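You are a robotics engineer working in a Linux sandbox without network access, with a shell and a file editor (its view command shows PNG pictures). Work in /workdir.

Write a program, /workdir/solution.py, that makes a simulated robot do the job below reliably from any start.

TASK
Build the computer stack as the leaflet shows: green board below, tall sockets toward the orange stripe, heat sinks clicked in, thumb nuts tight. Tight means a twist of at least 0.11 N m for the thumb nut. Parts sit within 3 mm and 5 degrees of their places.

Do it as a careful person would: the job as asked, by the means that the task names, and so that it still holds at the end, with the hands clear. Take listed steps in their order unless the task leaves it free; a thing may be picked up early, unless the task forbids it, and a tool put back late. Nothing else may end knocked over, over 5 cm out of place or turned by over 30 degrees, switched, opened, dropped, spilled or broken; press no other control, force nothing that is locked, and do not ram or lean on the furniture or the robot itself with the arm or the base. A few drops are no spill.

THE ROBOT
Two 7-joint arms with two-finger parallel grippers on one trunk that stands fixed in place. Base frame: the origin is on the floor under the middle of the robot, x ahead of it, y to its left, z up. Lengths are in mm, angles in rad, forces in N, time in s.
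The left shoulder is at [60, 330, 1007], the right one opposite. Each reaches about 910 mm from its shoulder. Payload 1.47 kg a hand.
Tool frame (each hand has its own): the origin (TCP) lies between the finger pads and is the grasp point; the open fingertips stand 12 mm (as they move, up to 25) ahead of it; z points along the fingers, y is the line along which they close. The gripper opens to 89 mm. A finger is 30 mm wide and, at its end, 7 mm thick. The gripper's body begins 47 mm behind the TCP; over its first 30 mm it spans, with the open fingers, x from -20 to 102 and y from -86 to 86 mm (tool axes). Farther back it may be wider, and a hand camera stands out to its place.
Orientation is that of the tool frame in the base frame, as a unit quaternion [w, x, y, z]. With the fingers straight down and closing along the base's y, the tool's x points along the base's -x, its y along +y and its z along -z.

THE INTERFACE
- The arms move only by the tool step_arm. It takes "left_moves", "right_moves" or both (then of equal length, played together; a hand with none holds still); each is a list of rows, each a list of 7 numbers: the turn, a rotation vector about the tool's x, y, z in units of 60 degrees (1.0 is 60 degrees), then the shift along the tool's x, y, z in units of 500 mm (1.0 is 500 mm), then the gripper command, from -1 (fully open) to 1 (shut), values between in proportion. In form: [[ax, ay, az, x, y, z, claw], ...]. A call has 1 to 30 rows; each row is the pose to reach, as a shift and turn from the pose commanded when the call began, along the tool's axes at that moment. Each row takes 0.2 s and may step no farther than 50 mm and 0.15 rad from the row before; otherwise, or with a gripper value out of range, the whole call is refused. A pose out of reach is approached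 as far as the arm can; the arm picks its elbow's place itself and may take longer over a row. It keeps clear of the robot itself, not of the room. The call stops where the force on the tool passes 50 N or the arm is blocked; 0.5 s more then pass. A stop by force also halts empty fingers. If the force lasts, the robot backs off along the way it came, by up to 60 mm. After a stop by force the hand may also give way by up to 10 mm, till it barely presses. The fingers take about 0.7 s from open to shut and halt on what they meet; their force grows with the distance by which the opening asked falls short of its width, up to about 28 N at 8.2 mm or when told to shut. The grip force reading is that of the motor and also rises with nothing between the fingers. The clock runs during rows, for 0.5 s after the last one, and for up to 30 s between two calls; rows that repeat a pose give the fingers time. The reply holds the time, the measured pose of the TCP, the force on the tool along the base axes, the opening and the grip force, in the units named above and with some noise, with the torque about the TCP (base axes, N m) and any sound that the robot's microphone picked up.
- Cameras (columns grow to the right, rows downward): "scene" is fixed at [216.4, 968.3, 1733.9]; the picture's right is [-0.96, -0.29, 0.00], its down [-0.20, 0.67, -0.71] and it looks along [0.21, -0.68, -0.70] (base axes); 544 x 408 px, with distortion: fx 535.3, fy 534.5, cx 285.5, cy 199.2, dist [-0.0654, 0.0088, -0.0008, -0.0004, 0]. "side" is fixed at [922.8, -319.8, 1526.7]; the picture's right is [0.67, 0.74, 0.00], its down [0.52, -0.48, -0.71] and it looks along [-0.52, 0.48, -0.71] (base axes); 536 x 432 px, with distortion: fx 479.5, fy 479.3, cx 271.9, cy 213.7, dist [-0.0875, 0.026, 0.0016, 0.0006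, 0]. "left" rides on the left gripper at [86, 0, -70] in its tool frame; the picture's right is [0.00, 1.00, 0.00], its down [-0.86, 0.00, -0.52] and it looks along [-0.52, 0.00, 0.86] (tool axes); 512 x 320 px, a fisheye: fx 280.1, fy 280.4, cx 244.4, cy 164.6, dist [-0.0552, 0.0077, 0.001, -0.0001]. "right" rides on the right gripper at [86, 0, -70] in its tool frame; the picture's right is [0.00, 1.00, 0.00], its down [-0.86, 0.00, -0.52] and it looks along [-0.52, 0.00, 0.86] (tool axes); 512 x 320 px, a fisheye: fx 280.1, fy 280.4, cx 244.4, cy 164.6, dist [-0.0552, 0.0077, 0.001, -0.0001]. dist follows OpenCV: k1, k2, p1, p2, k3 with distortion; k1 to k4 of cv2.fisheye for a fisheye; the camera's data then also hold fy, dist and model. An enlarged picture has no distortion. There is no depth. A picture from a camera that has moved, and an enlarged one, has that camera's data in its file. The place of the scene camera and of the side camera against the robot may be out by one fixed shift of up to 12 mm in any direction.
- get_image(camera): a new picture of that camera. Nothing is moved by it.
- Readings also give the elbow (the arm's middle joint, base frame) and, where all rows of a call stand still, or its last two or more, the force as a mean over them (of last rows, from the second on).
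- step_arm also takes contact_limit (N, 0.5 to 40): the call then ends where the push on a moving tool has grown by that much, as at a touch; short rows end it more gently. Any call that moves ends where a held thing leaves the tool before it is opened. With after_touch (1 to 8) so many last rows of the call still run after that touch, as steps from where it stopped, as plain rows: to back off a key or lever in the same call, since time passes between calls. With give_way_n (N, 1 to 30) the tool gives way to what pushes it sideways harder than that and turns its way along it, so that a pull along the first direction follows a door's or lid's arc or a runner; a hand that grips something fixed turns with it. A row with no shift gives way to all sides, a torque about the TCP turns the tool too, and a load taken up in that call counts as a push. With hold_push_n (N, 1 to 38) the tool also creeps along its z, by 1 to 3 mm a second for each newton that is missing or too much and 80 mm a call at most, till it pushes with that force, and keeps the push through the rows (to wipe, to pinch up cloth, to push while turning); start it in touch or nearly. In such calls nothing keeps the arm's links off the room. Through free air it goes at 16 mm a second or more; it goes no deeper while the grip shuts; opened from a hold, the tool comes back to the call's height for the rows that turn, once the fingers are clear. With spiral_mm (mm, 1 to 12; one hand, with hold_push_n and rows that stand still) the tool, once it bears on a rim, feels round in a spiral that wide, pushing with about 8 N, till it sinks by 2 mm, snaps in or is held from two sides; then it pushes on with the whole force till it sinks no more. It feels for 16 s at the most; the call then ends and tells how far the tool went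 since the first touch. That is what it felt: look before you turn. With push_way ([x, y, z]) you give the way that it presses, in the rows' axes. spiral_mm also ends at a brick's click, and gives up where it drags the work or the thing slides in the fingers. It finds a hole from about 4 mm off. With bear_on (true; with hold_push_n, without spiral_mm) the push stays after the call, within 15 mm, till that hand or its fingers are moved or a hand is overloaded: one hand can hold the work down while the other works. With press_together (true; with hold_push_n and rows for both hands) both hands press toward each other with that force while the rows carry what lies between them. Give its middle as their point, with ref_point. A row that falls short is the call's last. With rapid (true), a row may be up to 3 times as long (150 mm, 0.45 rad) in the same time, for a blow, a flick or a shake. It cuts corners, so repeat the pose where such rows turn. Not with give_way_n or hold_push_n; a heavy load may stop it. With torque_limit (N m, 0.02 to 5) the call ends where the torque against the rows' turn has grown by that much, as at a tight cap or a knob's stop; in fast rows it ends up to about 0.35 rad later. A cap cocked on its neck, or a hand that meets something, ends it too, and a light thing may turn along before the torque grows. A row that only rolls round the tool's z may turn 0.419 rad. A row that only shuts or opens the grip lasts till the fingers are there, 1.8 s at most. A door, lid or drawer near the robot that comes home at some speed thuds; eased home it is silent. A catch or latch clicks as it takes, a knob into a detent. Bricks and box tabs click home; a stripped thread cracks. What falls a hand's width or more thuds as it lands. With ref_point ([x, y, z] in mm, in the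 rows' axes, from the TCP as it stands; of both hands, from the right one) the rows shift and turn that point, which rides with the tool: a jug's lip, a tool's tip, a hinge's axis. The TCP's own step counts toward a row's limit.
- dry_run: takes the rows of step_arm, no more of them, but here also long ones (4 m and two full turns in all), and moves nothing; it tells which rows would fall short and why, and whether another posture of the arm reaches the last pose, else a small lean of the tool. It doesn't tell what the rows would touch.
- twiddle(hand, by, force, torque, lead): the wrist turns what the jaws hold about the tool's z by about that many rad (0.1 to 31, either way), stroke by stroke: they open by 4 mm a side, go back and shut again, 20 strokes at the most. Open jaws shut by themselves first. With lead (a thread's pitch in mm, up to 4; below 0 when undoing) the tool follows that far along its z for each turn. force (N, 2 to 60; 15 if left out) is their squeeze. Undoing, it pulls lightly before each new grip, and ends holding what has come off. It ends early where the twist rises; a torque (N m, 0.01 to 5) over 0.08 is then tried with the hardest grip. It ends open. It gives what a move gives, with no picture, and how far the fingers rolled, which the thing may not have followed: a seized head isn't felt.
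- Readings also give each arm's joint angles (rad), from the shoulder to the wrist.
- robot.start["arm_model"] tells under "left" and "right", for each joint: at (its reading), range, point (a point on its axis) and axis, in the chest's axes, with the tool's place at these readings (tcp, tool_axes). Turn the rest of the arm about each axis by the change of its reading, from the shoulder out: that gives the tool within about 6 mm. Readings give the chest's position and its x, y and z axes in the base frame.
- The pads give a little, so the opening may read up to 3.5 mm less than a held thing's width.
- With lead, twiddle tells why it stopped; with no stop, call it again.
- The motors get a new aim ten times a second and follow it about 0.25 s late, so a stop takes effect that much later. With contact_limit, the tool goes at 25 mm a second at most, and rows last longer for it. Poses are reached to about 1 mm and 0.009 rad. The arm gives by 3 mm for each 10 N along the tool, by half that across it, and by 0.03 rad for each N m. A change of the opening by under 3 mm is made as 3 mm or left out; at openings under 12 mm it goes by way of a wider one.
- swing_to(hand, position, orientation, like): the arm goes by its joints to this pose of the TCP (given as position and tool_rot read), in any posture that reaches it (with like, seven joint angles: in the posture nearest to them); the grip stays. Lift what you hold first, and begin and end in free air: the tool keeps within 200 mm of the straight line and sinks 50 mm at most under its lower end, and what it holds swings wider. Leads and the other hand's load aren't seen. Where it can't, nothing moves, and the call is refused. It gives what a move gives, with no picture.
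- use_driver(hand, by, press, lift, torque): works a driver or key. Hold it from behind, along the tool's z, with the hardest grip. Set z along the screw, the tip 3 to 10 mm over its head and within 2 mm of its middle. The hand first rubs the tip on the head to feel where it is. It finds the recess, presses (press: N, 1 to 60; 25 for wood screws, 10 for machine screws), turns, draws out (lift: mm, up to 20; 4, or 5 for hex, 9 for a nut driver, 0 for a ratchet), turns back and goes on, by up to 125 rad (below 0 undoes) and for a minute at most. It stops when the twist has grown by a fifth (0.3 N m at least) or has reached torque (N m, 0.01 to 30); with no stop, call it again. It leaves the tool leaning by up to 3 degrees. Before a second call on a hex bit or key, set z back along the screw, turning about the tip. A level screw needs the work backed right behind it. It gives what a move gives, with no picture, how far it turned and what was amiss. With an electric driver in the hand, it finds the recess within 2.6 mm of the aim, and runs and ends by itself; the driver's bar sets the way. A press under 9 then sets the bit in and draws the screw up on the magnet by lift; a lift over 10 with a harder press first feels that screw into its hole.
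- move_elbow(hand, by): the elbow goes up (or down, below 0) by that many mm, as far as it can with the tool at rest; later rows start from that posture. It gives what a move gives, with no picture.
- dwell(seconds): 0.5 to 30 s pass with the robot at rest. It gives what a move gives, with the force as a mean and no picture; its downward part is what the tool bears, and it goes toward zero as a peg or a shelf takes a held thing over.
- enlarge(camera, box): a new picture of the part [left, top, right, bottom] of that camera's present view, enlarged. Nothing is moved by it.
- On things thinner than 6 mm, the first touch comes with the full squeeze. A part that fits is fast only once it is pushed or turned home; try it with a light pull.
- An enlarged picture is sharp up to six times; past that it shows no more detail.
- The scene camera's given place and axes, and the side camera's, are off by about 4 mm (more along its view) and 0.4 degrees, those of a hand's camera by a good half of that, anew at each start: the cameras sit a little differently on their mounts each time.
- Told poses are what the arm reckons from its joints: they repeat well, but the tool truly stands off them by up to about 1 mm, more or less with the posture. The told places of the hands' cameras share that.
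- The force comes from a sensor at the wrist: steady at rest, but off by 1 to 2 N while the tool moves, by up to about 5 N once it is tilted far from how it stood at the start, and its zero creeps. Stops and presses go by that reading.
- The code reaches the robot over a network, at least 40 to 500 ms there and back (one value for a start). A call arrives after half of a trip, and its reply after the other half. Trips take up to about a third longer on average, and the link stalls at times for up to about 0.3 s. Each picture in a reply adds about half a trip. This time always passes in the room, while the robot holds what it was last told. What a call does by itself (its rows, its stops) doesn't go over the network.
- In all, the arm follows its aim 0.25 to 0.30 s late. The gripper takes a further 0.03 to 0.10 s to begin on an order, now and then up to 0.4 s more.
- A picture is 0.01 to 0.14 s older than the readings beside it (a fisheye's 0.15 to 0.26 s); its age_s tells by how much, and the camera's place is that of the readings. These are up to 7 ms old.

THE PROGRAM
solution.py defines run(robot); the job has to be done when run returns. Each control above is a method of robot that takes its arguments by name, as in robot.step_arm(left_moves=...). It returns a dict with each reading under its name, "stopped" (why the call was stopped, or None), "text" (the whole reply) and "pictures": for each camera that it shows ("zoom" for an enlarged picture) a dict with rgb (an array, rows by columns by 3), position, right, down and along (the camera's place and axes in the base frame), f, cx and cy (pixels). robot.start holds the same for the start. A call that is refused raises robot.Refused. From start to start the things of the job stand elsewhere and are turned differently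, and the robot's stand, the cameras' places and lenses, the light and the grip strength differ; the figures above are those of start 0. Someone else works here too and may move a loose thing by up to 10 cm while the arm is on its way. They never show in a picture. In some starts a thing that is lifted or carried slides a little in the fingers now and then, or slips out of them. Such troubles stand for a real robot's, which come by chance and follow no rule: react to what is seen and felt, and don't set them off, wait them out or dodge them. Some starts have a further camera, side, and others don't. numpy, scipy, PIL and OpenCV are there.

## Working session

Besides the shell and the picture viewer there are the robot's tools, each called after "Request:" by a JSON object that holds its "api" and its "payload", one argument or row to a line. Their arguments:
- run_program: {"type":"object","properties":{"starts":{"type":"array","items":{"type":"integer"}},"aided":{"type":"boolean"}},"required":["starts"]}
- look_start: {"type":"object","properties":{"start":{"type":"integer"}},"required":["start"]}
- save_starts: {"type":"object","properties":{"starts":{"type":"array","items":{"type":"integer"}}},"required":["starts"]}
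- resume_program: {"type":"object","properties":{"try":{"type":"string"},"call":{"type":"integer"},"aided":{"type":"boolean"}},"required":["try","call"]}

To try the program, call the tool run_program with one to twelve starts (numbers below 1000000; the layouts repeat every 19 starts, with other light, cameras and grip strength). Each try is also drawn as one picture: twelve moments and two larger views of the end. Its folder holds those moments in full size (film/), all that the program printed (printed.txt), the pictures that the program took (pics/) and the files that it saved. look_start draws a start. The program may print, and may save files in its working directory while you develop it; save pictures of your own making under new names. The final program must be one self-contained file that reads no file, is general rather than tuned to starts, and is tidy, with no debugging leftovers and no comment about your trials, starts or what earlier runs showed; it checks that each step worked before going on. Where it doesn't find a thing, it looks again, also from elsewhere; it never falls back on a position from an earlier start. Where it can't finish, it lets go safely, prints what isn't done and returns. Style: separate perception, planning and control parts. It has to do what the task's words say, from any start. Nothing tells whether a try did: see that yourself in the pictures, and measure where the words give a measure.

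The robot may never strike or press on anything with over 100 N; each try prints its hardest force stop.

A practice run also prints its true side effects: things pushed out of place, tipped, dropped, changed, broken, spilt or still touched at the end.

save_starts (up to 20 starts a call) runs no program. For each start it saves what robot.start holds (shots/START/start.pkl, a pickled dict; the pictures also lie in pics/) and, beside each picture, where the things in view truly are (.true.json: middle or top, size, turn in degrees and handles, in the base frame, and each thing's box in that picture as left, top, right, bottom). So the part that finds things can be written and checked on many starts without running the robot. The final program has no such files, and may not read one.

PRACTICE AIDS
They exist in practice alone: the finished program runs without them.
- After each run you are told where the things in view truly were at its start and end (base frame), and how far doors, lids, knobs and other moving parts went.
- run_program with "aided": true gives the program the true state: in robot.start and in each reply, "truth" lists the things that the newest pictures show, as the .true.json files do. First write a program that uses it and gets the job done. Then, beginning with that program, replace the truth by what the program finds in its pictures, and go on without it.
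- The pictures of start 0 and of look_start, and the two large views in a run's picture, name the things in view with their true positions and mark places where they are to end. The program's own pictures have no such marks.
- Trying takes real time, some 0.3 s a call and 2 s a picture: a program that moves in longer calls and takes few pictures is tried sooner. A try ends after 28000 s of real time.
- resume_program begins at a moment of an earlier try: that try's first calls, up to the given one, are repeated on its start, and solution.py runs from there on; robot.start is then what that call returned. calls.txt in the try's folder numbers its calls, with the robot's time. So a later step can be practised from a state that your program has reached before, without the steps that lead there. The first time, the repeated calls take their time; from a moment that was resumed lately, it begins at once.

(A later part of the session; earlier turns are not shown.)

```bash
cd /workdir && cat src/a_geometry.py src/b_parts.py
```

```text
"""Builds the computer stack: board, heat sink, sleeves, board, heat sink, thumb nuts.

Lengths are in mm, angles in rad, forces in N. Poses are 4 x 4 matrices.
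"""
import functools
import itertools
import re
from collections import Counter
from dataclasses import dataclass, field, replace

import cv2
import numpy as np
from scipy.optimize import least_squares
from scipy.spatial.transform import Rotation


# ======================================================================================
# Geometry
# ======================================================================================

def make_pose(shift=(0, 0, 0), turn=(0, 0, 0)):
    """The pose with this origin and this rotation vector."""
    pose = np.eye(4)
    pose[:3, :3] = cv2.Rodrigues(np.array(turn, float))[0]
    pose[:3, 3] = shift
    return pose


def flat_pose(x, y, z, yaw=0.0):
    return make_pose((x, y, z), (0, 0, yaw))


def shifted(pose, shift):
    """The pose moved along the base axes."""
    return make_pose(shift) @ pose


def raised(pose, height):
    return shifted(pose, (0, 0, height))


def turned(pose, turn):
    """The pose turned where it stands, about the base axes."""
    result = make_pose(turn=turn) @ pose
    result[:3, 3] = pose[:3, 3]
    return result


def inverse(pose):
    result = np.eye(4)
    result[:3, :3] = pose[:3, :3].T
    result[:3, 3] = -pose[:3, :3].T @ pose[:3, 3]
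    return result


def apply(pose, points):
    return np.asarray(points, float) @ pose[:3, :3].T + pose[:3, 3]


def turn_of(pose):
    return Rotation.from_matrix(pose[:3, :3]).as_rotvec()


def yaw_of(pose):
    return np.arctan2(pose[1, 0], pose[0, 0])


def tilt_of(pose):
    return np.arccos(np.clip(pose[2, 2], -1, 1))


def wrap(angle):
    return (angle + np.pi) % (2 * np.pi) - np.pi


def unit(vectors):
    return vectors / (np.linalg.norm(vectors, axis=-1, keepdims=True) + 1e-12)


def gap(a, b):
    """Distance and angle between two poses."""
    step = inverse(a) @ b
    return np.linalg.norm(step[:3, 3]), np.linalg.norm(turn_of(step))


def flat_distance(a, b):
    return np.linalg.norm(a[:2, 3] - b[:2, 3])


def rectangle(xs, ys):
    return np.array([(xs[0], ys[0]), (xs[1], ys[0]), (xs[1], ys[1]), (xs[0], ys[1])], float)


def ring(radius, count, phase=0.0):
    angles = phase + 2 * np.pi * np.arange(count) / count
    return radius * np.stack([np.cos(angles), np.sin(angles)], axis=1)


class Shape:
    """A rigid thing as boxes and upright cylinders, with points along the edges that show."""

    UP = np.array([0.0, 0.0, 1.0])

    def __init__(self, spacing):
        self.spacing = spacing
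        self.boxes = np.zeros((0, 2, 3))
        self.cylinders = []
        self.edges = np.zeros((0, 4, 3))    # point, tangent, normals of the two faces

    def _add(self, *columns):
        rows = np.stack(np.broadcast_arrays(*(np.asarray(c, float) for c in columns)), axis=1)
        self.edges = np.concatenate([self.edges, rows])

    def line(self, start, end, face_a=UP, face_b=UP, inset=0.0):
        start, end = np.array(start, float), np.array(end, float)
        length = np.linalg.norm(end - start) - 2 * inset
        count = max(1, round(length / self.spacing))
        way = unit(end - start)
        steps = inset + length * (np.arange(count) + 0.5) / count
        self._add(start + steps[:, None] * way, way, face_a, face_b)

    def outline(self, corners, z, walls=False, inset=0.0, face=UP):
        """A level polygon, anticlockwise: a painted one, or the rim of a prism."""
        for start, end in zip(corners, np.roll(corners, -1, axis=0)):
            side = np.cross(unit(np.append(end - start, 0)), self.UP)
            self.line((*start, z), (*end, z), face, side if walls else face, inset)

    def posts(self, corners, zs):
        """The upright edges of a prism."""
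        sides = unit(np.roll(corners, -1, axis=0) - corners)[:, ::-1] * (1, -1)
        for corner, before, after in zip(corners, np.roll(sides, 1, axis=0), sides):
            self.line((*corner, zs[0]), (*corner, zs[1]), (*before, 0), (*after, 0))

    def circle(self, x, y, z, radius, wall=False, face=UP):
        count = max(16, round(2 * np.pi * radius / self.spacing))
        out = np.pad(ring(1.0, count), ((0, 0), (0, 1)))
        self._add((x, y, z) + radius * out, np.cross(self.UP, out), face, out if wall else face)

    def solid(self, xs, ys, zs):
        """A box that hides what is behind it and brings no edges of its own."""
        self.boxes = np.concatenate([self.boxes, np.array([xs, ys, zs], float).T[None]])

    def box(self, xs, ys, zs, inset=0.0, foot=False, posts=False):
        corners = rectangle(xs, ys)
        self.solid(xs, ys, zs)
        self.outline(corners, zs[1], True, inset)
        if foot:
            self.outline(corners, zs[0], True, inset, -self.UP)
        if posts:
            self.posts(corners, zs)

    def cylinder(self, x, y, radius, zs, top=True, foot=False):
        self.cylinders.append((x, y, radius, *zs))
        if top:
            self.circle(x, y, zs[1], radius, True)
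        if foot:
            self.circle(x, y, zs[0], radius, True, -self.UP)

    def add(self, other, shift):
        """Takes in another shape, moved but not turned."""
        x, y, z = shift
        self.boxes = np.concatenate([self.boxes, other.boxes + shift])
        self.cylinders += [tuple(np.add(c, (x, y, 0, z, z))) for c in other.cylinders]
        self.edges = np.concatenate([self.edges, other.edges + np.outer((1, 0, 0, 0), shift)])
        return self

    def facing(self, eye):
        """Points and tangents of the edges and outlines that face an eye."""
        sight = unit(eye - self.edges[:, 0])
        front = np.einsum("nfi,ni->nf", self.edges[:, 2:], sight).max(axis=1) > 0.05
        points, tangents = [self.edges[front, 0]], [self.edges[front, 1]]
        for x, y, radius, low, high in self.cylinders:
            toward = eye[:2] - (x, y)
            distance = np.linalg.norm(toward)
            if distance < max(2 * radius, 0.2 * abs(eye[2] - high)):
                continue
            heights = np.arange(low + self.spacing / 2, high, self.spacing)
            for side in (-1, 1):
                angle = np.arctan2(toward[1], toward[0]) + side * np.arccos(radius / distance)
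                foot = (x + radius * np.cos(angle), y + radius * np.sin(angle), 0)
                points.append(foot + heights[:, None] * self.UP)
                tangents.append(np.tile(self.UP, (len(heights), 1)))
        return np.concatenate(points), np.concatenate(tangents)

    def hides(self, eye, points, grow):
        """Which points the solids, grown by this much, hide from an eye."""
        sight = eye - points
        sight[np.abs(sight) < 1e-9] = 1e-9
        near = (self.boxes[:, 0] - grow - points[:, None]) / sight[:, None]
        far = (self.boxes[:, 1] + grow - points[:, None]) / sight[:, None]
        enter = np.maximum(np.minimum(near, far).max(axis=2), 0)
        leave = np.maximum(near, far).min(axis=2)
        hidden = ((enter < leave) & (leave < 1)).any(axis=1)
        for x, y, radius, low, high in self.cylinders:
            ends = (np.array([[low - grow], [high + grow]]) - points[:, 2]) / sight[:, 2]
            enter, leave = np.maximum(ends.min(axis=0), 0), np.minimum(ends.max(axis=0), 1)
            offset = points[:, :2] - (x, y)
            closest = -(offset * sight[:, :2]).sum(axis=1) / (sight[:, :2] ** 2).sum(axis=1)
            passing = offset + np.clip(closest, enter, leave)[:, None] * sight[:, :2]
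            hidden |= (enter < leave) & (np.linalg.norm(passing, axis=1) < radius + grow)
        return hidden

    def distance(self, points):
        """Distance of each point from the nearest solid; negative inside."""
        middle, half = self.boxes.mean(axis=1), (self.boxes[:, 1] - self.boxes[:, 0]) / 2
        excesses = [np.abs(points[:, None] - middle) - half] if len(middle) else []
        for x, y, radius, low, high in self.cylinders:
            radial = np.linalg.norm(points[:, :2] - (x, y), axis=1) - radius
            axial = np.abs(points[:, 2] - (low + high) / 2) - (high - low) / 2
            excesses.append(np.stack([radial, axial], axis=1)[:, None])
        distances = [np.linalg.norm(np.maximum(e, 0), axis=2) + np.minimum(e.max(axis=2), 0)
                     for e in excesses]
        return np.concatenate(distances, axis=1).min(axis=1)

    def bounds(self):
        corners = [self.boxes.reshape(-1, 3)]
        corners += [[(x - r, y - r, low), (x + r, y + r, high)]
                    for x, y, r, low, high in self.cylinders]
        corners = np.concatenate(corners)
        return corners.min(axis=0), corners.max(axis=0)

    def corners(self, margin=0.0):
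        low, high = self.bounds()
        return np.array(list(itertools.product(*zip(low - margin, high + margin))))

    def middle(self):
        return np.mean(self.bounds(), axis=0)

    def radius(self):
        return np.linalg.norm(np.ptp(self.bounds(), axis=0)) / 2


def hidden_by(solids, eye, points, grow):
    """Which points the placed shapes, each given as (shape, pose), hide from an eye."""
    hidden, sights = np.zeros(len(points), bool), unit(points - eye)
    for shape, pose in solids:
        middle = apply(pose, shape.middle()) - eye
        near = np.linalg.norm(np.cross(sights, middle), axis=1) < shape.radius() + grow
        if near.any():
            into = inverse(pose)
            hidden[near] |= shape.hides(apply(into, eye), apply(into, points[near]), grow)
    return hidden


def clearance(first, second, enough=15.0):
    """The least distance between two placed shapes; negative where they overlap."""
    least = enough
    for (shape, pose), (other, where) in ((first, second), (second, first)):
        points = apply(inverse(pose) @ where, other.edges[:, 0])
        low, high = shape.bounds()
        near = ((points > low - enough) & (points < high + enough)).all(axis=1)
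        if near.any():
            least = min(least, shape.distance(points[near]).min())
    return least


# ======================================================================================
# The parts of the kit. Each has its origin under its middle; +x is the sockets' end of a
# board and the stripe's end of the base.
# ======================================================================================

STUDS = [(39.0, 24.0), (-39.0, 24.0), (-39.0, -24.0), (39.0, -24.0)]
PLATE_TOP, STANDOFF_TOP, STUD_TOP = 12.0, 22.0, 64.8
BOARD_TOP, DIE_TOP, FRAME_TOP, SOCKET_TOP = 1.6, 3.3, 7.0, 15.8
SINK_WIDTH, SINK_HEIGHT = 28.0, 16.0
SLEEVE_WIDTH, SLEEVE_HEIGHT = 11.0, 30.0
NUT_WIDTH, NUT_HEIGHT, NUT_NECK = 19.0, 24.0, 14.0
REST_TOP, HOLDER_TOP = 17.0, 8.0
LEAFLET_WIDTH, LEAFLET_LENGTH, LEAFLET_SLOPE = 420.0, 297.0, 1.095


def base_shape():
    shape = Shape(1.5)
    shape.box((-61.7, 61.7), (-45.7, 45.7), (0, PLATE_TOP - 0.2), inset=3)
    shape.outline(rectangle((54, 58), (-22, 22)), PLATE_TOP)
    for x, y in STUDS:
        standoff = ring(4.5, 6, np.pi / 2) + (x, y)
        shape.outline(standoff, STANDOFF_TOP, walls=True)
        shape.outline(standoff, PLATE_TOP, walls=True, face=-Shape.UP)
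        shape.posts(standoff, (PLATE_TOP, STANDOFF_TOP))
        shape.solid((x - 3.4, x + 3.4), (y - 2.6, y + 2.6), (PLATE_TOP, STANDOFF_TOP))
        shape.cylinder(x, y, 2.45, (STANDOFF_TOP, STUD_TOP - 1.2), top=False)
        shape.circle(x, y, STUD_TOP, 1.45)
    return shape


def board_shape():
    shape = Shape(1.5)
    shape.box((-44, 44), (-29, 29), (0, BOARD_TOP), inset=3, foot=True)
    for x, y in STUDS:
        shape.circle(x, y, BOARD_TOP, 3.0)
        shape.circle(x, y, BOARD_TOP, 4.6)
        shape.circle(x, y, 0, 3.0, face=-Shape.UP)
    outer, inner = (-16.5, 16.5), (-14.25, 14.25)
    shape.outline(rectangle(outer, outer), FRAME_TOP, walls=True, inset=1)
    shape.outline(rectangle(inner, inner), FRAME_TOP, inset=1)
    for wall in ((outer[0], inner[0]), (inner[1], outer[1])):
        shape.solid(wall, outer, (BOARD_TOP, FRAME_TOP))
        shape.solid(outer, wall, (BOARD_TOP, FRAME_TOP))
    shape.box((-9, 9), (-9, 9), (BOARD_TOP, DIE_TOP))
    shape.box((-36, -23), (-7, 7), (BOARD_TOP, 2.8))
    shape.box((-26, 26), (23.5, 28.2), (BOARD_TOP, 9.7))
    for xs in ((-17.4, -2.6), (2.6, 17.4)):
        shape.box(xs, (-29, -20), (BOARD_TOP, 7.4), posts=True)
    shape.box((25, 44.9), (-15.5, 0.5), (BOARD_TOP, 14.8), posts=True)
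    shape.box((28, 44.9), (2, 15.5), (BOARD_TOP, SOCKET_TOP), posts=True)
    return shape


def sink_shape():
    shape = Shape(0.8)
    sides, fin, web = (-SINK_WIDTH / 2, SINK_WIDTH / 2), 3.0, 4.0
    shape.solid(sides, sides, (0, web))
    shape.outline(rectangle(sides, sides), 0.3, walls=True, face=-Shape.UP)
    shape.posts(rectangle(sides, sides), (0, SINK_HEIGHT))
    shape.spacing = fin
    starts = np.linspace(sides[0], sides[1] - fin, 6)
    for x, y in itertools.product(starts, starts):
        shape.box((x, x + fin), (y, y + fin), (web, SINK_HEIGHT))
    for out, along in itertools.product(ring(1.0, 4), [*starts[1:], *starts[:-1] + fin]):
        spot = sides[1] * out + along * out[::-1]
        shape.line((*spot, web), (*spot, SINK_HEIGHT), (*out, 0), (*out, 0), inset=1.5)
    return shape


def sleeve_shape():
    shape = Shape(0.8)
    shape.cylinder(0, 0, SLEEVE_WIDTH / 2, (0, SLEEVE_HEIGHT), foot=True)
    shape.circle(0, 0, SLEEVE_HEIGHT, 2.7)
    shape.circle(0, 0, 0, 2.7, face=-Shape.UP)
    return shape


def nut_shape():
    shape = Shape(0.8)
    shape.cylinder(0, 0, 4.9, (0, NUT_NECK), top=False, foot=True)
    shape.cylinder(0, 0, NUT_WIDTH / 2 - 0.2, (NUT_NECK, NUT_HEIGHT), foot=True)
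    shape.circle(0, 0, NUT_HEIGHT, 2.7)
    shape.circle(0, 0, 0, 2.7, face=-Shape.UP)
    return shape


def holder_shape():
    shape = Shape(3.0)
    shape.box((-41.8, 41.8), (-85.8, 85.8), (0, HOLDER_TOP), inset=2)
    return shape


def rest_shape():
    shape = Shape(3.0)
    shape.box((-39.8, 39.8), (-87.8, 87.8), (0, 5), inset=2)
    for xs in ((-33, -27), (27, 33)):
        shape.box(xs, (-85, 85), (5, REST_TOP))
    return shape


def leaflet_shape():
    """The sheet with a margin and the room behind it; y runs up the sheet, z out of it."""
    shape = Shape(12.0)
    half, length = LEAFLET_WIDTH / 2 + 8, LEAFLET_LENGTH + 8
    shape.box((-half, half), (-8, length), (-100, 8), posts=True)
    return shape


BASE, BOARD, SINK, SLEEVE, NUT = base_shape(), board_shape(), sink_shape(), sleeve_shape(), nut_shape()
HOLDER, REST, LEAFLET = holder_shape(), rest_shape(), leaflet_shape()


@dataclass(frozen=True)
class Grip:
    """Where the fingertips go on an upright part, and where the hand's camera may then face."""
    tip: tuple
    headings: tuple
    width: float
    play: float = 10.0
    cost: float = 0.0


@dataclass(frozen=True)
class Pinch:
    """A point of a part that the pads can take from any side, and the lines along which they close."""
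    point: tuple
    axes: tuple
    width: float
    play: float = 10.0
    cost: float = 0.0


@dataclass(eq=False)
class Kind:
    """A kind of thing.

    It looks the same after a turn of `period` about the upright (0: after any turn). `paint`
    holds points and normals of its faces of this `hue`, and `size` is their extent. It is set
    down at one of the `tilts`, the best first, from where it comes to rest nearer to upright.
    """
    name: str
    shape: Shape
    period: float
    spread: float = 14.0
    hue: float = None
    size: float = 34.0
    paint: np.ndarray = None
    grips: tuple = ()
    pinches: tuple = ()
    tilts: tuple = ()

    def like_turns(self):
        return headings(round(2 * np.pi / self.period) if self.period else 12)


def headings(count, first=0.0):
    return tuple(first + 2 * np.pi * np.arange(count) / count)


def level_axes(count):
    return tuple((x, y, 0.0) for x, y in ring(1.0, 2 * count)[:count])


def flat_paint(points, z, up=1):
    return np.array([[(x, y, z), (0, 0, up)] for x, y in points], float)


def round_paint(radius, heights):
    outs = ring(1.0, round(2 * np.pi * radius / 4))
    return np.array([[(*radius * out, z), (*out, 0)] for out in outs for z in heights])


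def board_kind(name, hue):
    grid = np.array(list(itertools.product(np.arange(-40, 41, 8), np.arange(-24, 25, 8))))
    bare = BOARD.distance(np.pad(grid, ((0, 0), (0, 1)), constant_values=BOARD_TOP + 1.1)) > 1
    paint = np.concatenate([flat_paint(grid[bare], BOARD_TOP), flat_paint(grid, 0, -1)])
    grips = (Grip((0, 0, -3), headings(2), 58, 12),
             Grip((0, 0, 1.8), headings(2), 57.3, 12, cost=2),
             Grip((35, -7.5, 11), headings(2, np.pi / 2), 20, 4, cost=4))
    through = ((0, 0, 1),)
    pinches = (*(Pinch((x, 0, 0.8), ((0, 1, 0),), 58, 12, abs(x) / 15) for x in (-25, 0, 25)),
               Pinch((0, 24, 4.85), through, 9.7, 14, 2), Pinch((0, -23, 3.7), through, 7.4, 14, 2),
               Pinch((37, 0, 7.9), through, 15.8, 14, 2), Pinch((-36, 0, 1.4), through, 2.8, 14, 4))
    return Kind(name, BOARD, 2 * np.pi, 30, hue, 60, paint, grips, pinches, (0, 0.35, 0.7, 1.0))


BASE_PLATE = Kind("base", BASE, 2 * np.pi, 70, 41, 12, flat_paint([(56, -15), (56, 0), (56, 15)], PLATE_TOP))
PEG_HOLDER = Kind("peg holder", HOLDER, np.pi, 85)
BOARD_REST = Kind("board rest", REST, np.pi, 75)
GREEN_BOARD, PURPLE_BOARD = board_kind("green board", 147), board_kind("purple board", -64)
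HEAT_SINK = Kind(
    "heat sink", SINK, np.pi / 2,
    grips=(Grip((0, 0, 8), headings(4), SINK_WIDTH), Grip((0, 0, 5), headings(4), SINK_WIDTH, cost=0.3)),
    pinches=(Pinch((0, 0, 8), level_axes(2), SINK_WIDTH),), tilts=(0, np.pi / 2))
BRASS_SLEEVE = Kind(
    "sleeve", SLEEVE, 0, hue=69, size=14, paint=round_paint(SLEEVE_WIDTH / 2, np.arange(2, 30, 4.3)),
    grips=(Grip((0, 0, 18), headings(12), SLEEVE_WIDTH),),
    pinches=tuple(Pinch((0, 0, z), level_axes(6), SLEEVE_WIDTH, 8) for z in (6, 15, 24)), tilts=(0, np.pi))
THUMB_NUT = Kind(
    "thumb nut", NUT, 0, hue=8, size=22,
    paint=np.concatenate([round_paint(4.9, (2, 6, 10)), round_paint(9.3, (16.5, 21.5)),
                          flat_paint(ring(6, 12), NUT_HEIGHT), flat_paint(ring(7, 10), NUT_NECK, -1)]),
    grips=(Grip((0, 0, 18), headings(12), NUT_WIDTH),),
    pinches=(Pinch((0, 0, 20), level_axes(6), NUT_WIDTH),), tilts=(0, np.pi / 2))
BOARDS = (GREEN_BOARD, PURPLE_BOARD)
STANDS = {BOARD_REST: BOARDS, PEG_HOLDER: (THUMB_NUT, BRASS_SLEEVE)}


@dataclass(eq=False)
class Step:
    """A part's seat in the frame of the base, and the height at which its way in begins.

    Until it is made fast the part `lands` that far over its seat, give or take the `leeway`.
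    """
    name: str
    kind: Kind
    seat: tuple
    mouth: float
    lands: float = 0.0
    leeway: float = 3.0


def leaflet_steps():
    upper = STANDOFF_TOP + BOARD_TOP + SLEEVE_HEIGHT
    return [
        Step("green board", GREEN_BOARD, (0, 0, STANDOFF_TOP), STUD_TOP),
        Step("lower heat sink", HEAT_SINK, (0, 0, STANDOFF_TOP + DIE_TOP), STANDOFF_TOP + FRAME_TOP,
             1.3, 1.4),
        *(Step(f"sleeve {n}", BRASS_SLEEVE, (*stud, STANDOFF_TOP + BOARD_TOP), STUD_TOP)
          for n, stud in enumerate(STUDS, 1)),
        Step("purple board", PURPLE_BOARD, (0, 0, upper), STUD_TOP),
        Step("upper heat sink", HEAT_SINK, (0, 0, upper + DIE_TOP), upper + FRAME_TOP, 1.3, 1.4),
        *(Step(f"thumb nut {n}", THUMB_NUT, (*STUDS[index], upper + BOARD_TOP), STUD_TOP, 4.5, 2.3)
          for n, index in enumerate((0, 2, 1, 3), 1))]


FULL_OPENING, EMPTY_OPENING, FINGER_WIDTH = 88.8, 3.0, 30.0
OPEN_HAND = Grip((0, 0, 0), (), FULL_OPENING, 0)
PLATE_TOUCH = Grip((0, 0, PLATE_TOP), headings(2), 27)


def fingertip(opening):
    """How far the fingertips stand ahead of the TCP."""
    return float(np.interp(opening, (12.7, 26.7, 44.0, 58.1, 75.9, 88.8),
                           (24.8, 24.5, 23.2, 21.0, 16.5, 11.6)))


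@functools.lru_cache(maxsize=64)
def hand_shape(opening):
    """The gripper with its camera, in the tool frame."""
    shape, half, tip = Shape(4.0), opening / 2, fingertip(opening)
    for side in (-1, 1):
        for width, inner, outer, zs in ((15, 0, 7, (tip - 10, tip)),
                                        (15, 0, 13, (tip - 40, tip - 10)),
                                        (15, 0, 20, (tip - 52, tip - 40)),
                                        (8, 0, 46, (tip - 85, tip - 52))):
            shape.box((-width, width), sorted((side * (half + inner), side * (half + outer))), zs,
                      foot=True, posts=True)
    for xs, ys, zs in (((-30, 30), (-53, 53), (-150, -47)),
                       ((-58, -30), (-20, 20), (-118, -72)),
                       ((68, 104), (-16, 16), (-92, -54)),
                       ((-55, 55), (-55, 55), (-290, -150))):
        shape.box(xs, ys, zs, foot=True, posts=True)
    return shape
```

```bash
cd /workdir && cat src/c_picture.py src/d_finding.py
```

```text
# ======================================================================================
# Perception: pictures, and the poses of known shapes in them
# ======================================================================================

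SURE = 0.88     # a share of matching edges that no wrong pose reaches


class Picture:
    """A picture with its camera and the hand in front of it; `mount` corrects the told pose."""

    def __init__(self, data, mount=np.eye(4), hand=()):
        self.hand = list(hand)
        self.rgb = np.ascontiguousarray(data["rgb"])
        self.height, self.width = self.rgb.shape[:2]
        axes = np.stack([data["right"], data["down"], data["along"]], axis=1)
        self.told = make_pose(data["position"], Rotation.from_matrix(axes).as_rotvec())
        self.pose = self.told @ mount
        self.focal = np.array([data["f"], data.get("fy", data["f"])], float)
        self.centre = np.array([data["cx"], data["cy"]], float) - 0.5
        self.model, self.dist = data.get("model"), data.get("dist")
        self.smooth = cv2.GaussianBlur(np.sqrt(self.rgb.astype(np.float32) + 4) * 16, (0, 0), 0.9)

    @property
    def eye(self):
        return self.pose[:3, 3]

    def project(self, points, pose=None):
        """Pixels of points given in the base frame."""
        local = apply(inverse(self.pose if pose is None else pose), points)
        flat = local[..., :2] / np.maximum(local[..., 2:], 1e-3)
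        square = (flat ** 2).sum(axis=-1, keepdims=True)
        if self.model == "fisheye":
            radius = np.sqrt(square) + 1e-9
            angle = np.arctan(radius)
            flat = flat / radius * angle * np.polyval([*self.dist[::-1], 1], angle ** 2)
        elif self.model == "radial":
            k1, k2, p1, p2, k3 = self.dist
            near = np.minimum(square, 1.5)
            skew = 2 * flat.prod(axis=-1, keepdims=True) * (p1, p2)
            skew += (square + 2 * flat ** 2) * (p2, p1)
            flat = flat * np.polyval([k3, k2, k1, 1], near) + skew * (square < 1.5)
        return flat * self.focal + self.centre

    def inside(self, pixels, margin=2):
        limit = (self.width - 1 - margin, self.height - 1 - margin)
        return ((pixels >= margin) & (pixels <= limit)).all(axis=-1)

    def sample(self, image, pixels):
        pixels = np.clip(pixels, -10, 5000).astype(np.float32)
        return cv2.remap(image, pixels[..., 0], pixels[..., 1], cv2.INTER_LINEAR,
                         borderMode=cv2.BORDER_REPLICATE)

    def colours(self, points):
        return self.sample(self.rgb, self.project(points)[None])[0].astype(float)

    def grain(self, point):
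        """The size of a pixel at a point."""
        return np.linalg.norm(point - self.eye) / self.focal[0]

    def drop(self, points, height):
        """Where the lines of sight through points meet a level plane."""
        sight = points - self.eye
        return self.eye + sight * ((height - self.eye[2]) / sight[..., 2:])


class Plan:
    """A picture redrawn as a square of a level plane seen from above; rows run along y."""

    def __init__(self, picture, middle, radius, height, cell):
        steps = np.arange(-int(radius / cell), int(radius / cell) + 1) * cell
        self.xs, self.ys, self.cell = middle[0] + steps, middle[1] + steps, cell
        x, y = np.meshgrid(self.xs, self.ys)
        self.pixels = picture.project(np.stack([x, y, np.full_like(x, height)], axis=-1))
        self.seen = picture.inside(self.pixels)
        self.picture = picture

    def rgb(self):
        return self.picture.sample(self.picture.rgb, self.pixels) * self.seen[..., None]

    def edge_field(self):
        """Edge directions as doubled angles, with a length that levels off at one."""
        image = self.picture.sample(self.picture.smooth, self.pixels)
        image = cv2.GaussianBlur(image, (0, 0), 0.7)
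        dx, dy = (cv2.Sobel(image, cv2.CV_32F, *order) / 8 for order in ((1, 0), (0, 1)))
        xx, xy, yy = (dx * dx).sum(axis=2), (dx * dy).sum(axis=2), (dy * dy).sum(axis=2)
        weight = self.seen / (xx + yy + 25.0)
        return np.dstack([(xx - yy) * weight, 2 * xy * weight]).astype(np.float32)


@dataclass
class Fit:
    """A pose found in pictures, with the share of the expected edges that are there."""
    pose: np.ndarray
    score: float


def visible_edges(picture, shape, pose, hiders=()):
    """Points and tangents, in the shape's frame, of the edges that a picture should show."""
    eye = apply(inverse(pose), picture.eye)
    points, tangents = shape.facing(eye)
    keep = ~shape.hides(eye, points + 0.5 * unit(eye - points), -0.1)
    points, tangents = points[keep], tangents[keep]
    keep = ~hidden_by((*picture.hand, *hiders), picture.eye, apply(pose, points), 0.4)
    return points[keep], tangents[keep]


def search(picture, shape, pose, radius, turns, cell, hiders):
    """Slides and turns a shape on the level about a pose; gives the few poses that match best."""
    low, high = shape.bounds()
    level = np.median(apply(pose, shape.edges[:, 0])[:, 2])
    middle = picture.drop(apply(pose, (low + high) / 2), level)
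    reach = max(np.linalg.norm(picture.drop(apply(pose, shape.corners()), level) - middle, axis=1))
    half = int(min(reach, 150) / cell) + 2
    plan = Plan(picture, middle, (half + int(radius / cell) + 0.5) * cell, level, cell)
    edges = plan.edge_field()
    scores = []
    for turn in turns:
        trial = turned(pose, (0, 0, turn))
        points, tangents = visible_edges(picture, shape, trial, hiders)
        spots = picture.drop(apply(trial, points), level)
        ways = picture.drop(apply(trial, points + 0.1 * tangents), level) - spots
        across = 2 * np.arctan2(ways[:, 1], ways[:, 0]) + np.pi
        cells = np.rint((spots - middle)[:, :2] / cell).astype(int).clip(-half, half) + half
        kernel = np.zeros((2 * half + 1, 2 * half + 1, 2), np.float32)
        np.add.at(kernel, (cells[:, 1], cells[:, 0]), np.stack([np.cos(across), np.sin(across)], 1))
        scores.append(cv2.matchTemplate(edges, kernel, cv2.TM_CCORR) / max(len(points), 10))
    best = np.max(scores, axis=0)
    rows, columns = np.nonzero((best == cv2.dilate(best, np.ones((3, 3)))) & (best >= 0.75 * best.max()))
    peaks = sorted(zip(rows, columns), key=lambda peak: -best[peak])[:5]
    return [shifted(turned(pose, (0, 0, turns[np.argmax([score[row, column] for score in scores])])),
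                    (*(np.array([column, row]) - len(best) // 2) * cell, 0)) for row, column in peaks]


def nearest_edges(picture, pixels, normals, reach):
    """Looks along each normal for a strong, near edge; gives its offset and its weight."""
    offsets = np.arange(-int(reach) - 2, int(reach) + 3, dtype=float)
    line = pixels[:, None] + offsets[:, None] * normals[:, None]
    sideways = normals[:, None, ::-1] * (-1, 1)
    profile = sum(picture.sample(picture.smooth, line + k * sideways) for k in (-1.5, 0, 1.5)) / 3
    slope = np.linalg.norm(profile[:, 2:] - profile[:, :-2], axis=2) / 2
    before, here, after = slope[:, :-2], slope[:, 1:-1], slope[:, 2:]
    peak = (here >= before) & (here > after) & (here > 1.5)
    where = offsets[2:-2] + (before - after) / np.minimum(2 * (before - 2 * here + after), -1e-6)
    strength = peak * here / (here + 5.0)
    best = (strength * np.exp(-(where / reach) ** 2)).argmax(axis=1)
    rows = np.arange(len(pixels))
    return where[rows, best] * peak[rows, best], strength[rows, best]


def fit_pose(pictures, shape, guess, slack, hiders=(), reach=2.5):
    """Pulls a shape's edges onto those of the pictures.

    `slack` is the expected error of the guess: sideways, in height, in tilt and in turn.
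    """
    spread, nudges = np.repeat(slack, (2, 1, 2, 1)), np.repeat((1e-2, 1e-4), 3)
    values = np.zeros(6)

    def pose_of(v):
        return shifted(turned(guess, v[3:]), v[:3])

    def pixels_of(picture, points, v):
        return picture.project(apply(pose_of(v), points))

    for span in np.geomspace(reach, 0.5, 7):
        normal, pull, hits = np.diag(spread ** -2), -values / spread ** 2, []
        for picture in pictures:
            points, tangents = visible_edges(picture, shape, pose_of(values), hiders)
            pixels, grain = pixels_of(picture, points, values), picture.grain(guess[:3, 3])
            ways = pixels_of(picture, points + 0.1 * tangents, values) - pixels
            keep = picture.inside(pixels, 4) & (np.linalg.norm(ways, axis=1) * grain > 0.02)
            if keep.sum() < 8:
                continue
            points, pixels, normals = points[keep], pixels[keep], unit(ways[keep])[:, ::-1] * (-1, 1)
            window = max(span / grain, 2.0)
            errors, strength = nearest_edges(picture, pixels, normals, window)
            slopes = np.stack([
                ((pixels_of(picture, points, values + nudge) - pixels) * normals).sum(axis=1) / size
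                for nudge, size in zip(np.diag(nudges), nudges)], axis=1)
            weights = strength / (1 + (2.5 * errors / window) ** 2) / (window * 0.75) ** 2
            normal += slopes.T @ (slopes * weights[:, None])
            pull += slopes.T @ (errors * weights)
            hits.append((strength > 0.3) & (np.abs(errors) < max(0.35 / grain, 1.0)))
        if not hits:
            return Fit(guess, 0.0)
        values += np.linalg.solve(normal, pull)
    return Fit(pose_of(values), float(np.concatenate(hits).mean()))


def match(picture, shape, guesses, radius, turns, slack, hiders=(), good=0.85):
    """The best fit of a shape within `radius` of any of the guessed poses."""
    best = Fit(guesses[0], 0.0)
    for guess in guesses:
        cell = float(np.clip(max(1.5 * picture.grain(guess[:3, 3]), radius / 60), 0.4, 2.0))
        for rough in [*search(picture, shape, guess, radius, turns, cell, hiders), guess]:
            fit = fit_pose([picture], shape, rough, slack, hiders, reach=1.0 + 1.5 * cell)
            best = max(best, fit, key=lambda f: f.score)
            if best.score > SURE:
                return best
        if best.score > good:
            break
    return best


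# ======================================================================================
# Perception: finding things on the bench
# ======================================================================================

def tint(rgb, grey=(128, 128, 128)):
    """Hue in degrees, chroma and lightness, against a colour that counts as grey."""
    light = np.log(np.asarray(rgb, np.float32) + 8) - np.log(np.asarray(grey, np.float32) + 8)
    red, yellow = light[..., 0] - light[..., 1], light[..., 1] - light[..., 2]
    return np.degrees(np.arctan2(yellow, red)), np.hypot(red, yellow), light.mean(axis=-1)


def hue_gap(hue, other):
    return np.abs((hue - other + 180) % 360 - 180)


def has_colour(picture, kind, pose):
    if kind.hue is None:
        return True
    hue, chroma, _ = tint(picture.colours(apply(pose, kind.painted)))
    return ((hue_gap(hue, kind.hue) < 32) & (chroma > 0.12)).mean() > 0.3


class Overview:
    """A wide picture of the bench, seen from above, that tells where to look closer."""

    CELL = 2.0

    def __init__(self, picture, bench):
        self.picture, self.bench = picture, bench
        self.plan = Plan(picture, picture.eye + 150 * picture.pose[:3, 2], 520, bench + 12, self.CELL)
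        x, y = np.meshgrid(self.plan.xs, self.plan.ys)
        self.points = np.stack([x, y, np.full_like(x, bench + 12)], axis=-1)
        self.seen = self.plan.seen & ~self.behind(picture.hand)
        rgb = self.plan.rgb()
        _, chroma, light = tint(rgb)
        self.rough = np.hypot(*(cv2.Sobel(light, cv2.CV_32F, *o) / 8 for o in ((1, 0), (0, 1))))
        plain = self.seen & (self.blur(self.rough, 5) < 0.015)
        top = plain & (chroma < 0.3) & (np.abs(light) < 0.6)
        self.grey = np.median(rgb[top if top.any() else self.seen], axis=0)
        self.hue, self.chroma, self.light = tint(rgb, self.grey)
        self.bare = plain & (self.chroma < 0.07) & (self.light > -0.65)

    def blur(self, image, size):
        return cv2.GaussianBlur(image.astype(np.float32), (0, 0), size / self.CELL)

    def behind(self, solids):
        """The cells that placed shapes cover in the picture."""
        coarse = self.points[1::3, 1::3]
        hidden = hidden_by(solids, self.picture.eye, coarse.reshape(-1, 3), 3.0)
        hidden = hidden.reshape(coarse.shape[:2]).astype(np.uint8)
        return cv2.resize(hidden, self.points.shape[1::-1], interpolation=cv2.INTER_NEAREST) > 0

    def spots(self, kind, count, known=()):
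        """The likeliest places of a kind of part, away from the shapes already known."""
        free = self.seen & ~self.behind([(outline_of(shape), pose) for shape, pose in known])
        if kind.hue is None:
            mark = np.minimum(self.rough / 0.035, 1) * (self.chroma < 0.12) * (self.light > -1) * free
            blobs = (self.blur(mark, kind.size / 3.5) - 0.3) * np.minimum(5 * self.blur(self.bare, 22), 1)
        else:
            mark = np.exp(-(hue_gap(self.hue, kind.hue) / 14) ** 2) * np.clip(self.chroma * 4 - 0.6, 0, 1)
            blobs = self.blur(mark * free, kind.size / 3.5) - 0.7 * self.blur(self.chroma > 0.3, kind.size)
        reach = int(kind.size / self.CELL / 2) * 2 + 5
        peaks = (blobs == cv2.dilate(blobs, np.ones((reach, reach)))) & (blobs > 0.05) & free
        order = np.argsort(-blobs[peaks])[:count]
        return list(self.points[peaks][order])

    def bare_spots(self, radius):
        """Places on the bench with nothing within this radius, on a grid."""
        room = cv2.distanceTransform(self.bare.astype(np.uint8), cv2.DIST_L2, 5) * self.CELL
        return self.points[::10, ::10][room[::10, ::10] > radius] * (1, 1, 0) + (0, 0, self.bench)

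    def paper(self):
        """Lines of sight, each with 1 where it meets cream or white and -1 where it does not."""
        rgb = cv2.GaussianBlur(self.picture.rgb, (0, 0), 1)
        hue, chroma, light = tint(rgb, self.grey)
        cream = (hue_gap(hue, 53) < 40) & (chroma > 0.05) & (light > -0.4)
        white = (light > 0.3) | (rgb.min(axis=2) > 248)
        paper = ((cream | white) & (chroma < 0.25)).astype(np.float32)
        paper = cv2.morphologyEx(paper, cv2.MORPH_OPEN, np.ones((3, 3)))
        paper = cv2.morphologyEx(paper, cv2.MORPH_CLOSE, np.ones((11, 11)))
        across, down = np.meshgrid(np.arange(-1, 1, 0.02), np.arange(-0.6, 0.6, 0.02))
        sights = np.stack([np.tan(across), np.tan(down) / np.cos(across), np.ones_like(down)], -1)
        points = apply(self.picture.pose, 400 * unit(sights.reshape(-1, 3)))
        pixels, eye = self.picture.project(points), self.picture.eye
        keep = self.picture.inside(pixels) & ~hidden_by(self.picture.hand, eye, points, 3.0)
        return points[keep] - eye, 2 * self.picture.sample(paper, pixels[keep][None])[0] - 1


def find_leaflet(overviews):
    """The pose at which the leaning sheet covers most paper and least else in the pictures."""
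    lean, bench = make_pose(turn=(LEAFLET_SLOPE, 0, 0)), overviews[0].bench
    sights, votes = zip(*(view.paper() for view in overviews))
    eyes = np.concatenate([np.tile(v.picture.eye, (len(s), 1)) for v, s in zip(overviews, sights)])
    sights, votes = np.concatenate(sights), np.concatenate(votes)
    middle = flat_pose(*eyes.mean(axis=0)[:2], bench, -np.pi / 2)
    best = Fit(middle, 0.0)
    for turn, shift, count, thin in ((1.5, 500, 41, 7), (0.15, 40, 13, 2), (0.03, 8, 7, 1)):
        middle, cell = best.pose, 6.0
        for yaw, back in itertools.product(np.linspace(-turn, turn, count),
                                           np.linspace(-shift, shift, count)):
            foot = middle @ flat_pose(0, 0, 0, yaw) @ flat_pose(0, back, 0)
            eye = apply(inverse(foot @ lean), eyes[::thin])
            sight = sights[::thin] @ (foot @ lean)[:3, :3]
            met = eye - sight * eye[:, 2:] / np.minimum(sight[:, 2:], -1e-6)
            on = (eye[:, 2] > 0) & (met[:, 1] > 0) & (met[:, 1] < LEAFLET_LENGTH)
            columns = np.clip(met[on, 0] / cell + 200, 0, 400).astype(int)
            sums = np.convolve(np.bincount(columns, votes[::thin][on], 401)[1:-1],
                               np.ones(round(LEAFLET_WIDTH / cell)), "same") * thin / len(votes)
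            if sums.max() > best.score or best.pose is middle:
                along = (np.flatnonzero(sums == sums.max()).mean() - 199) * cell
                best = Fit(foot @ flat_pose(along, 0, 0), float(sums.max()))
    return Fit(best.pose @ lean, best.score)


def outline_of(shape):
    """The box round a shape."""
    box = Shape(shape.spacing)
    box.solid(*np.transpose(shape.bounds()))
    return box
```

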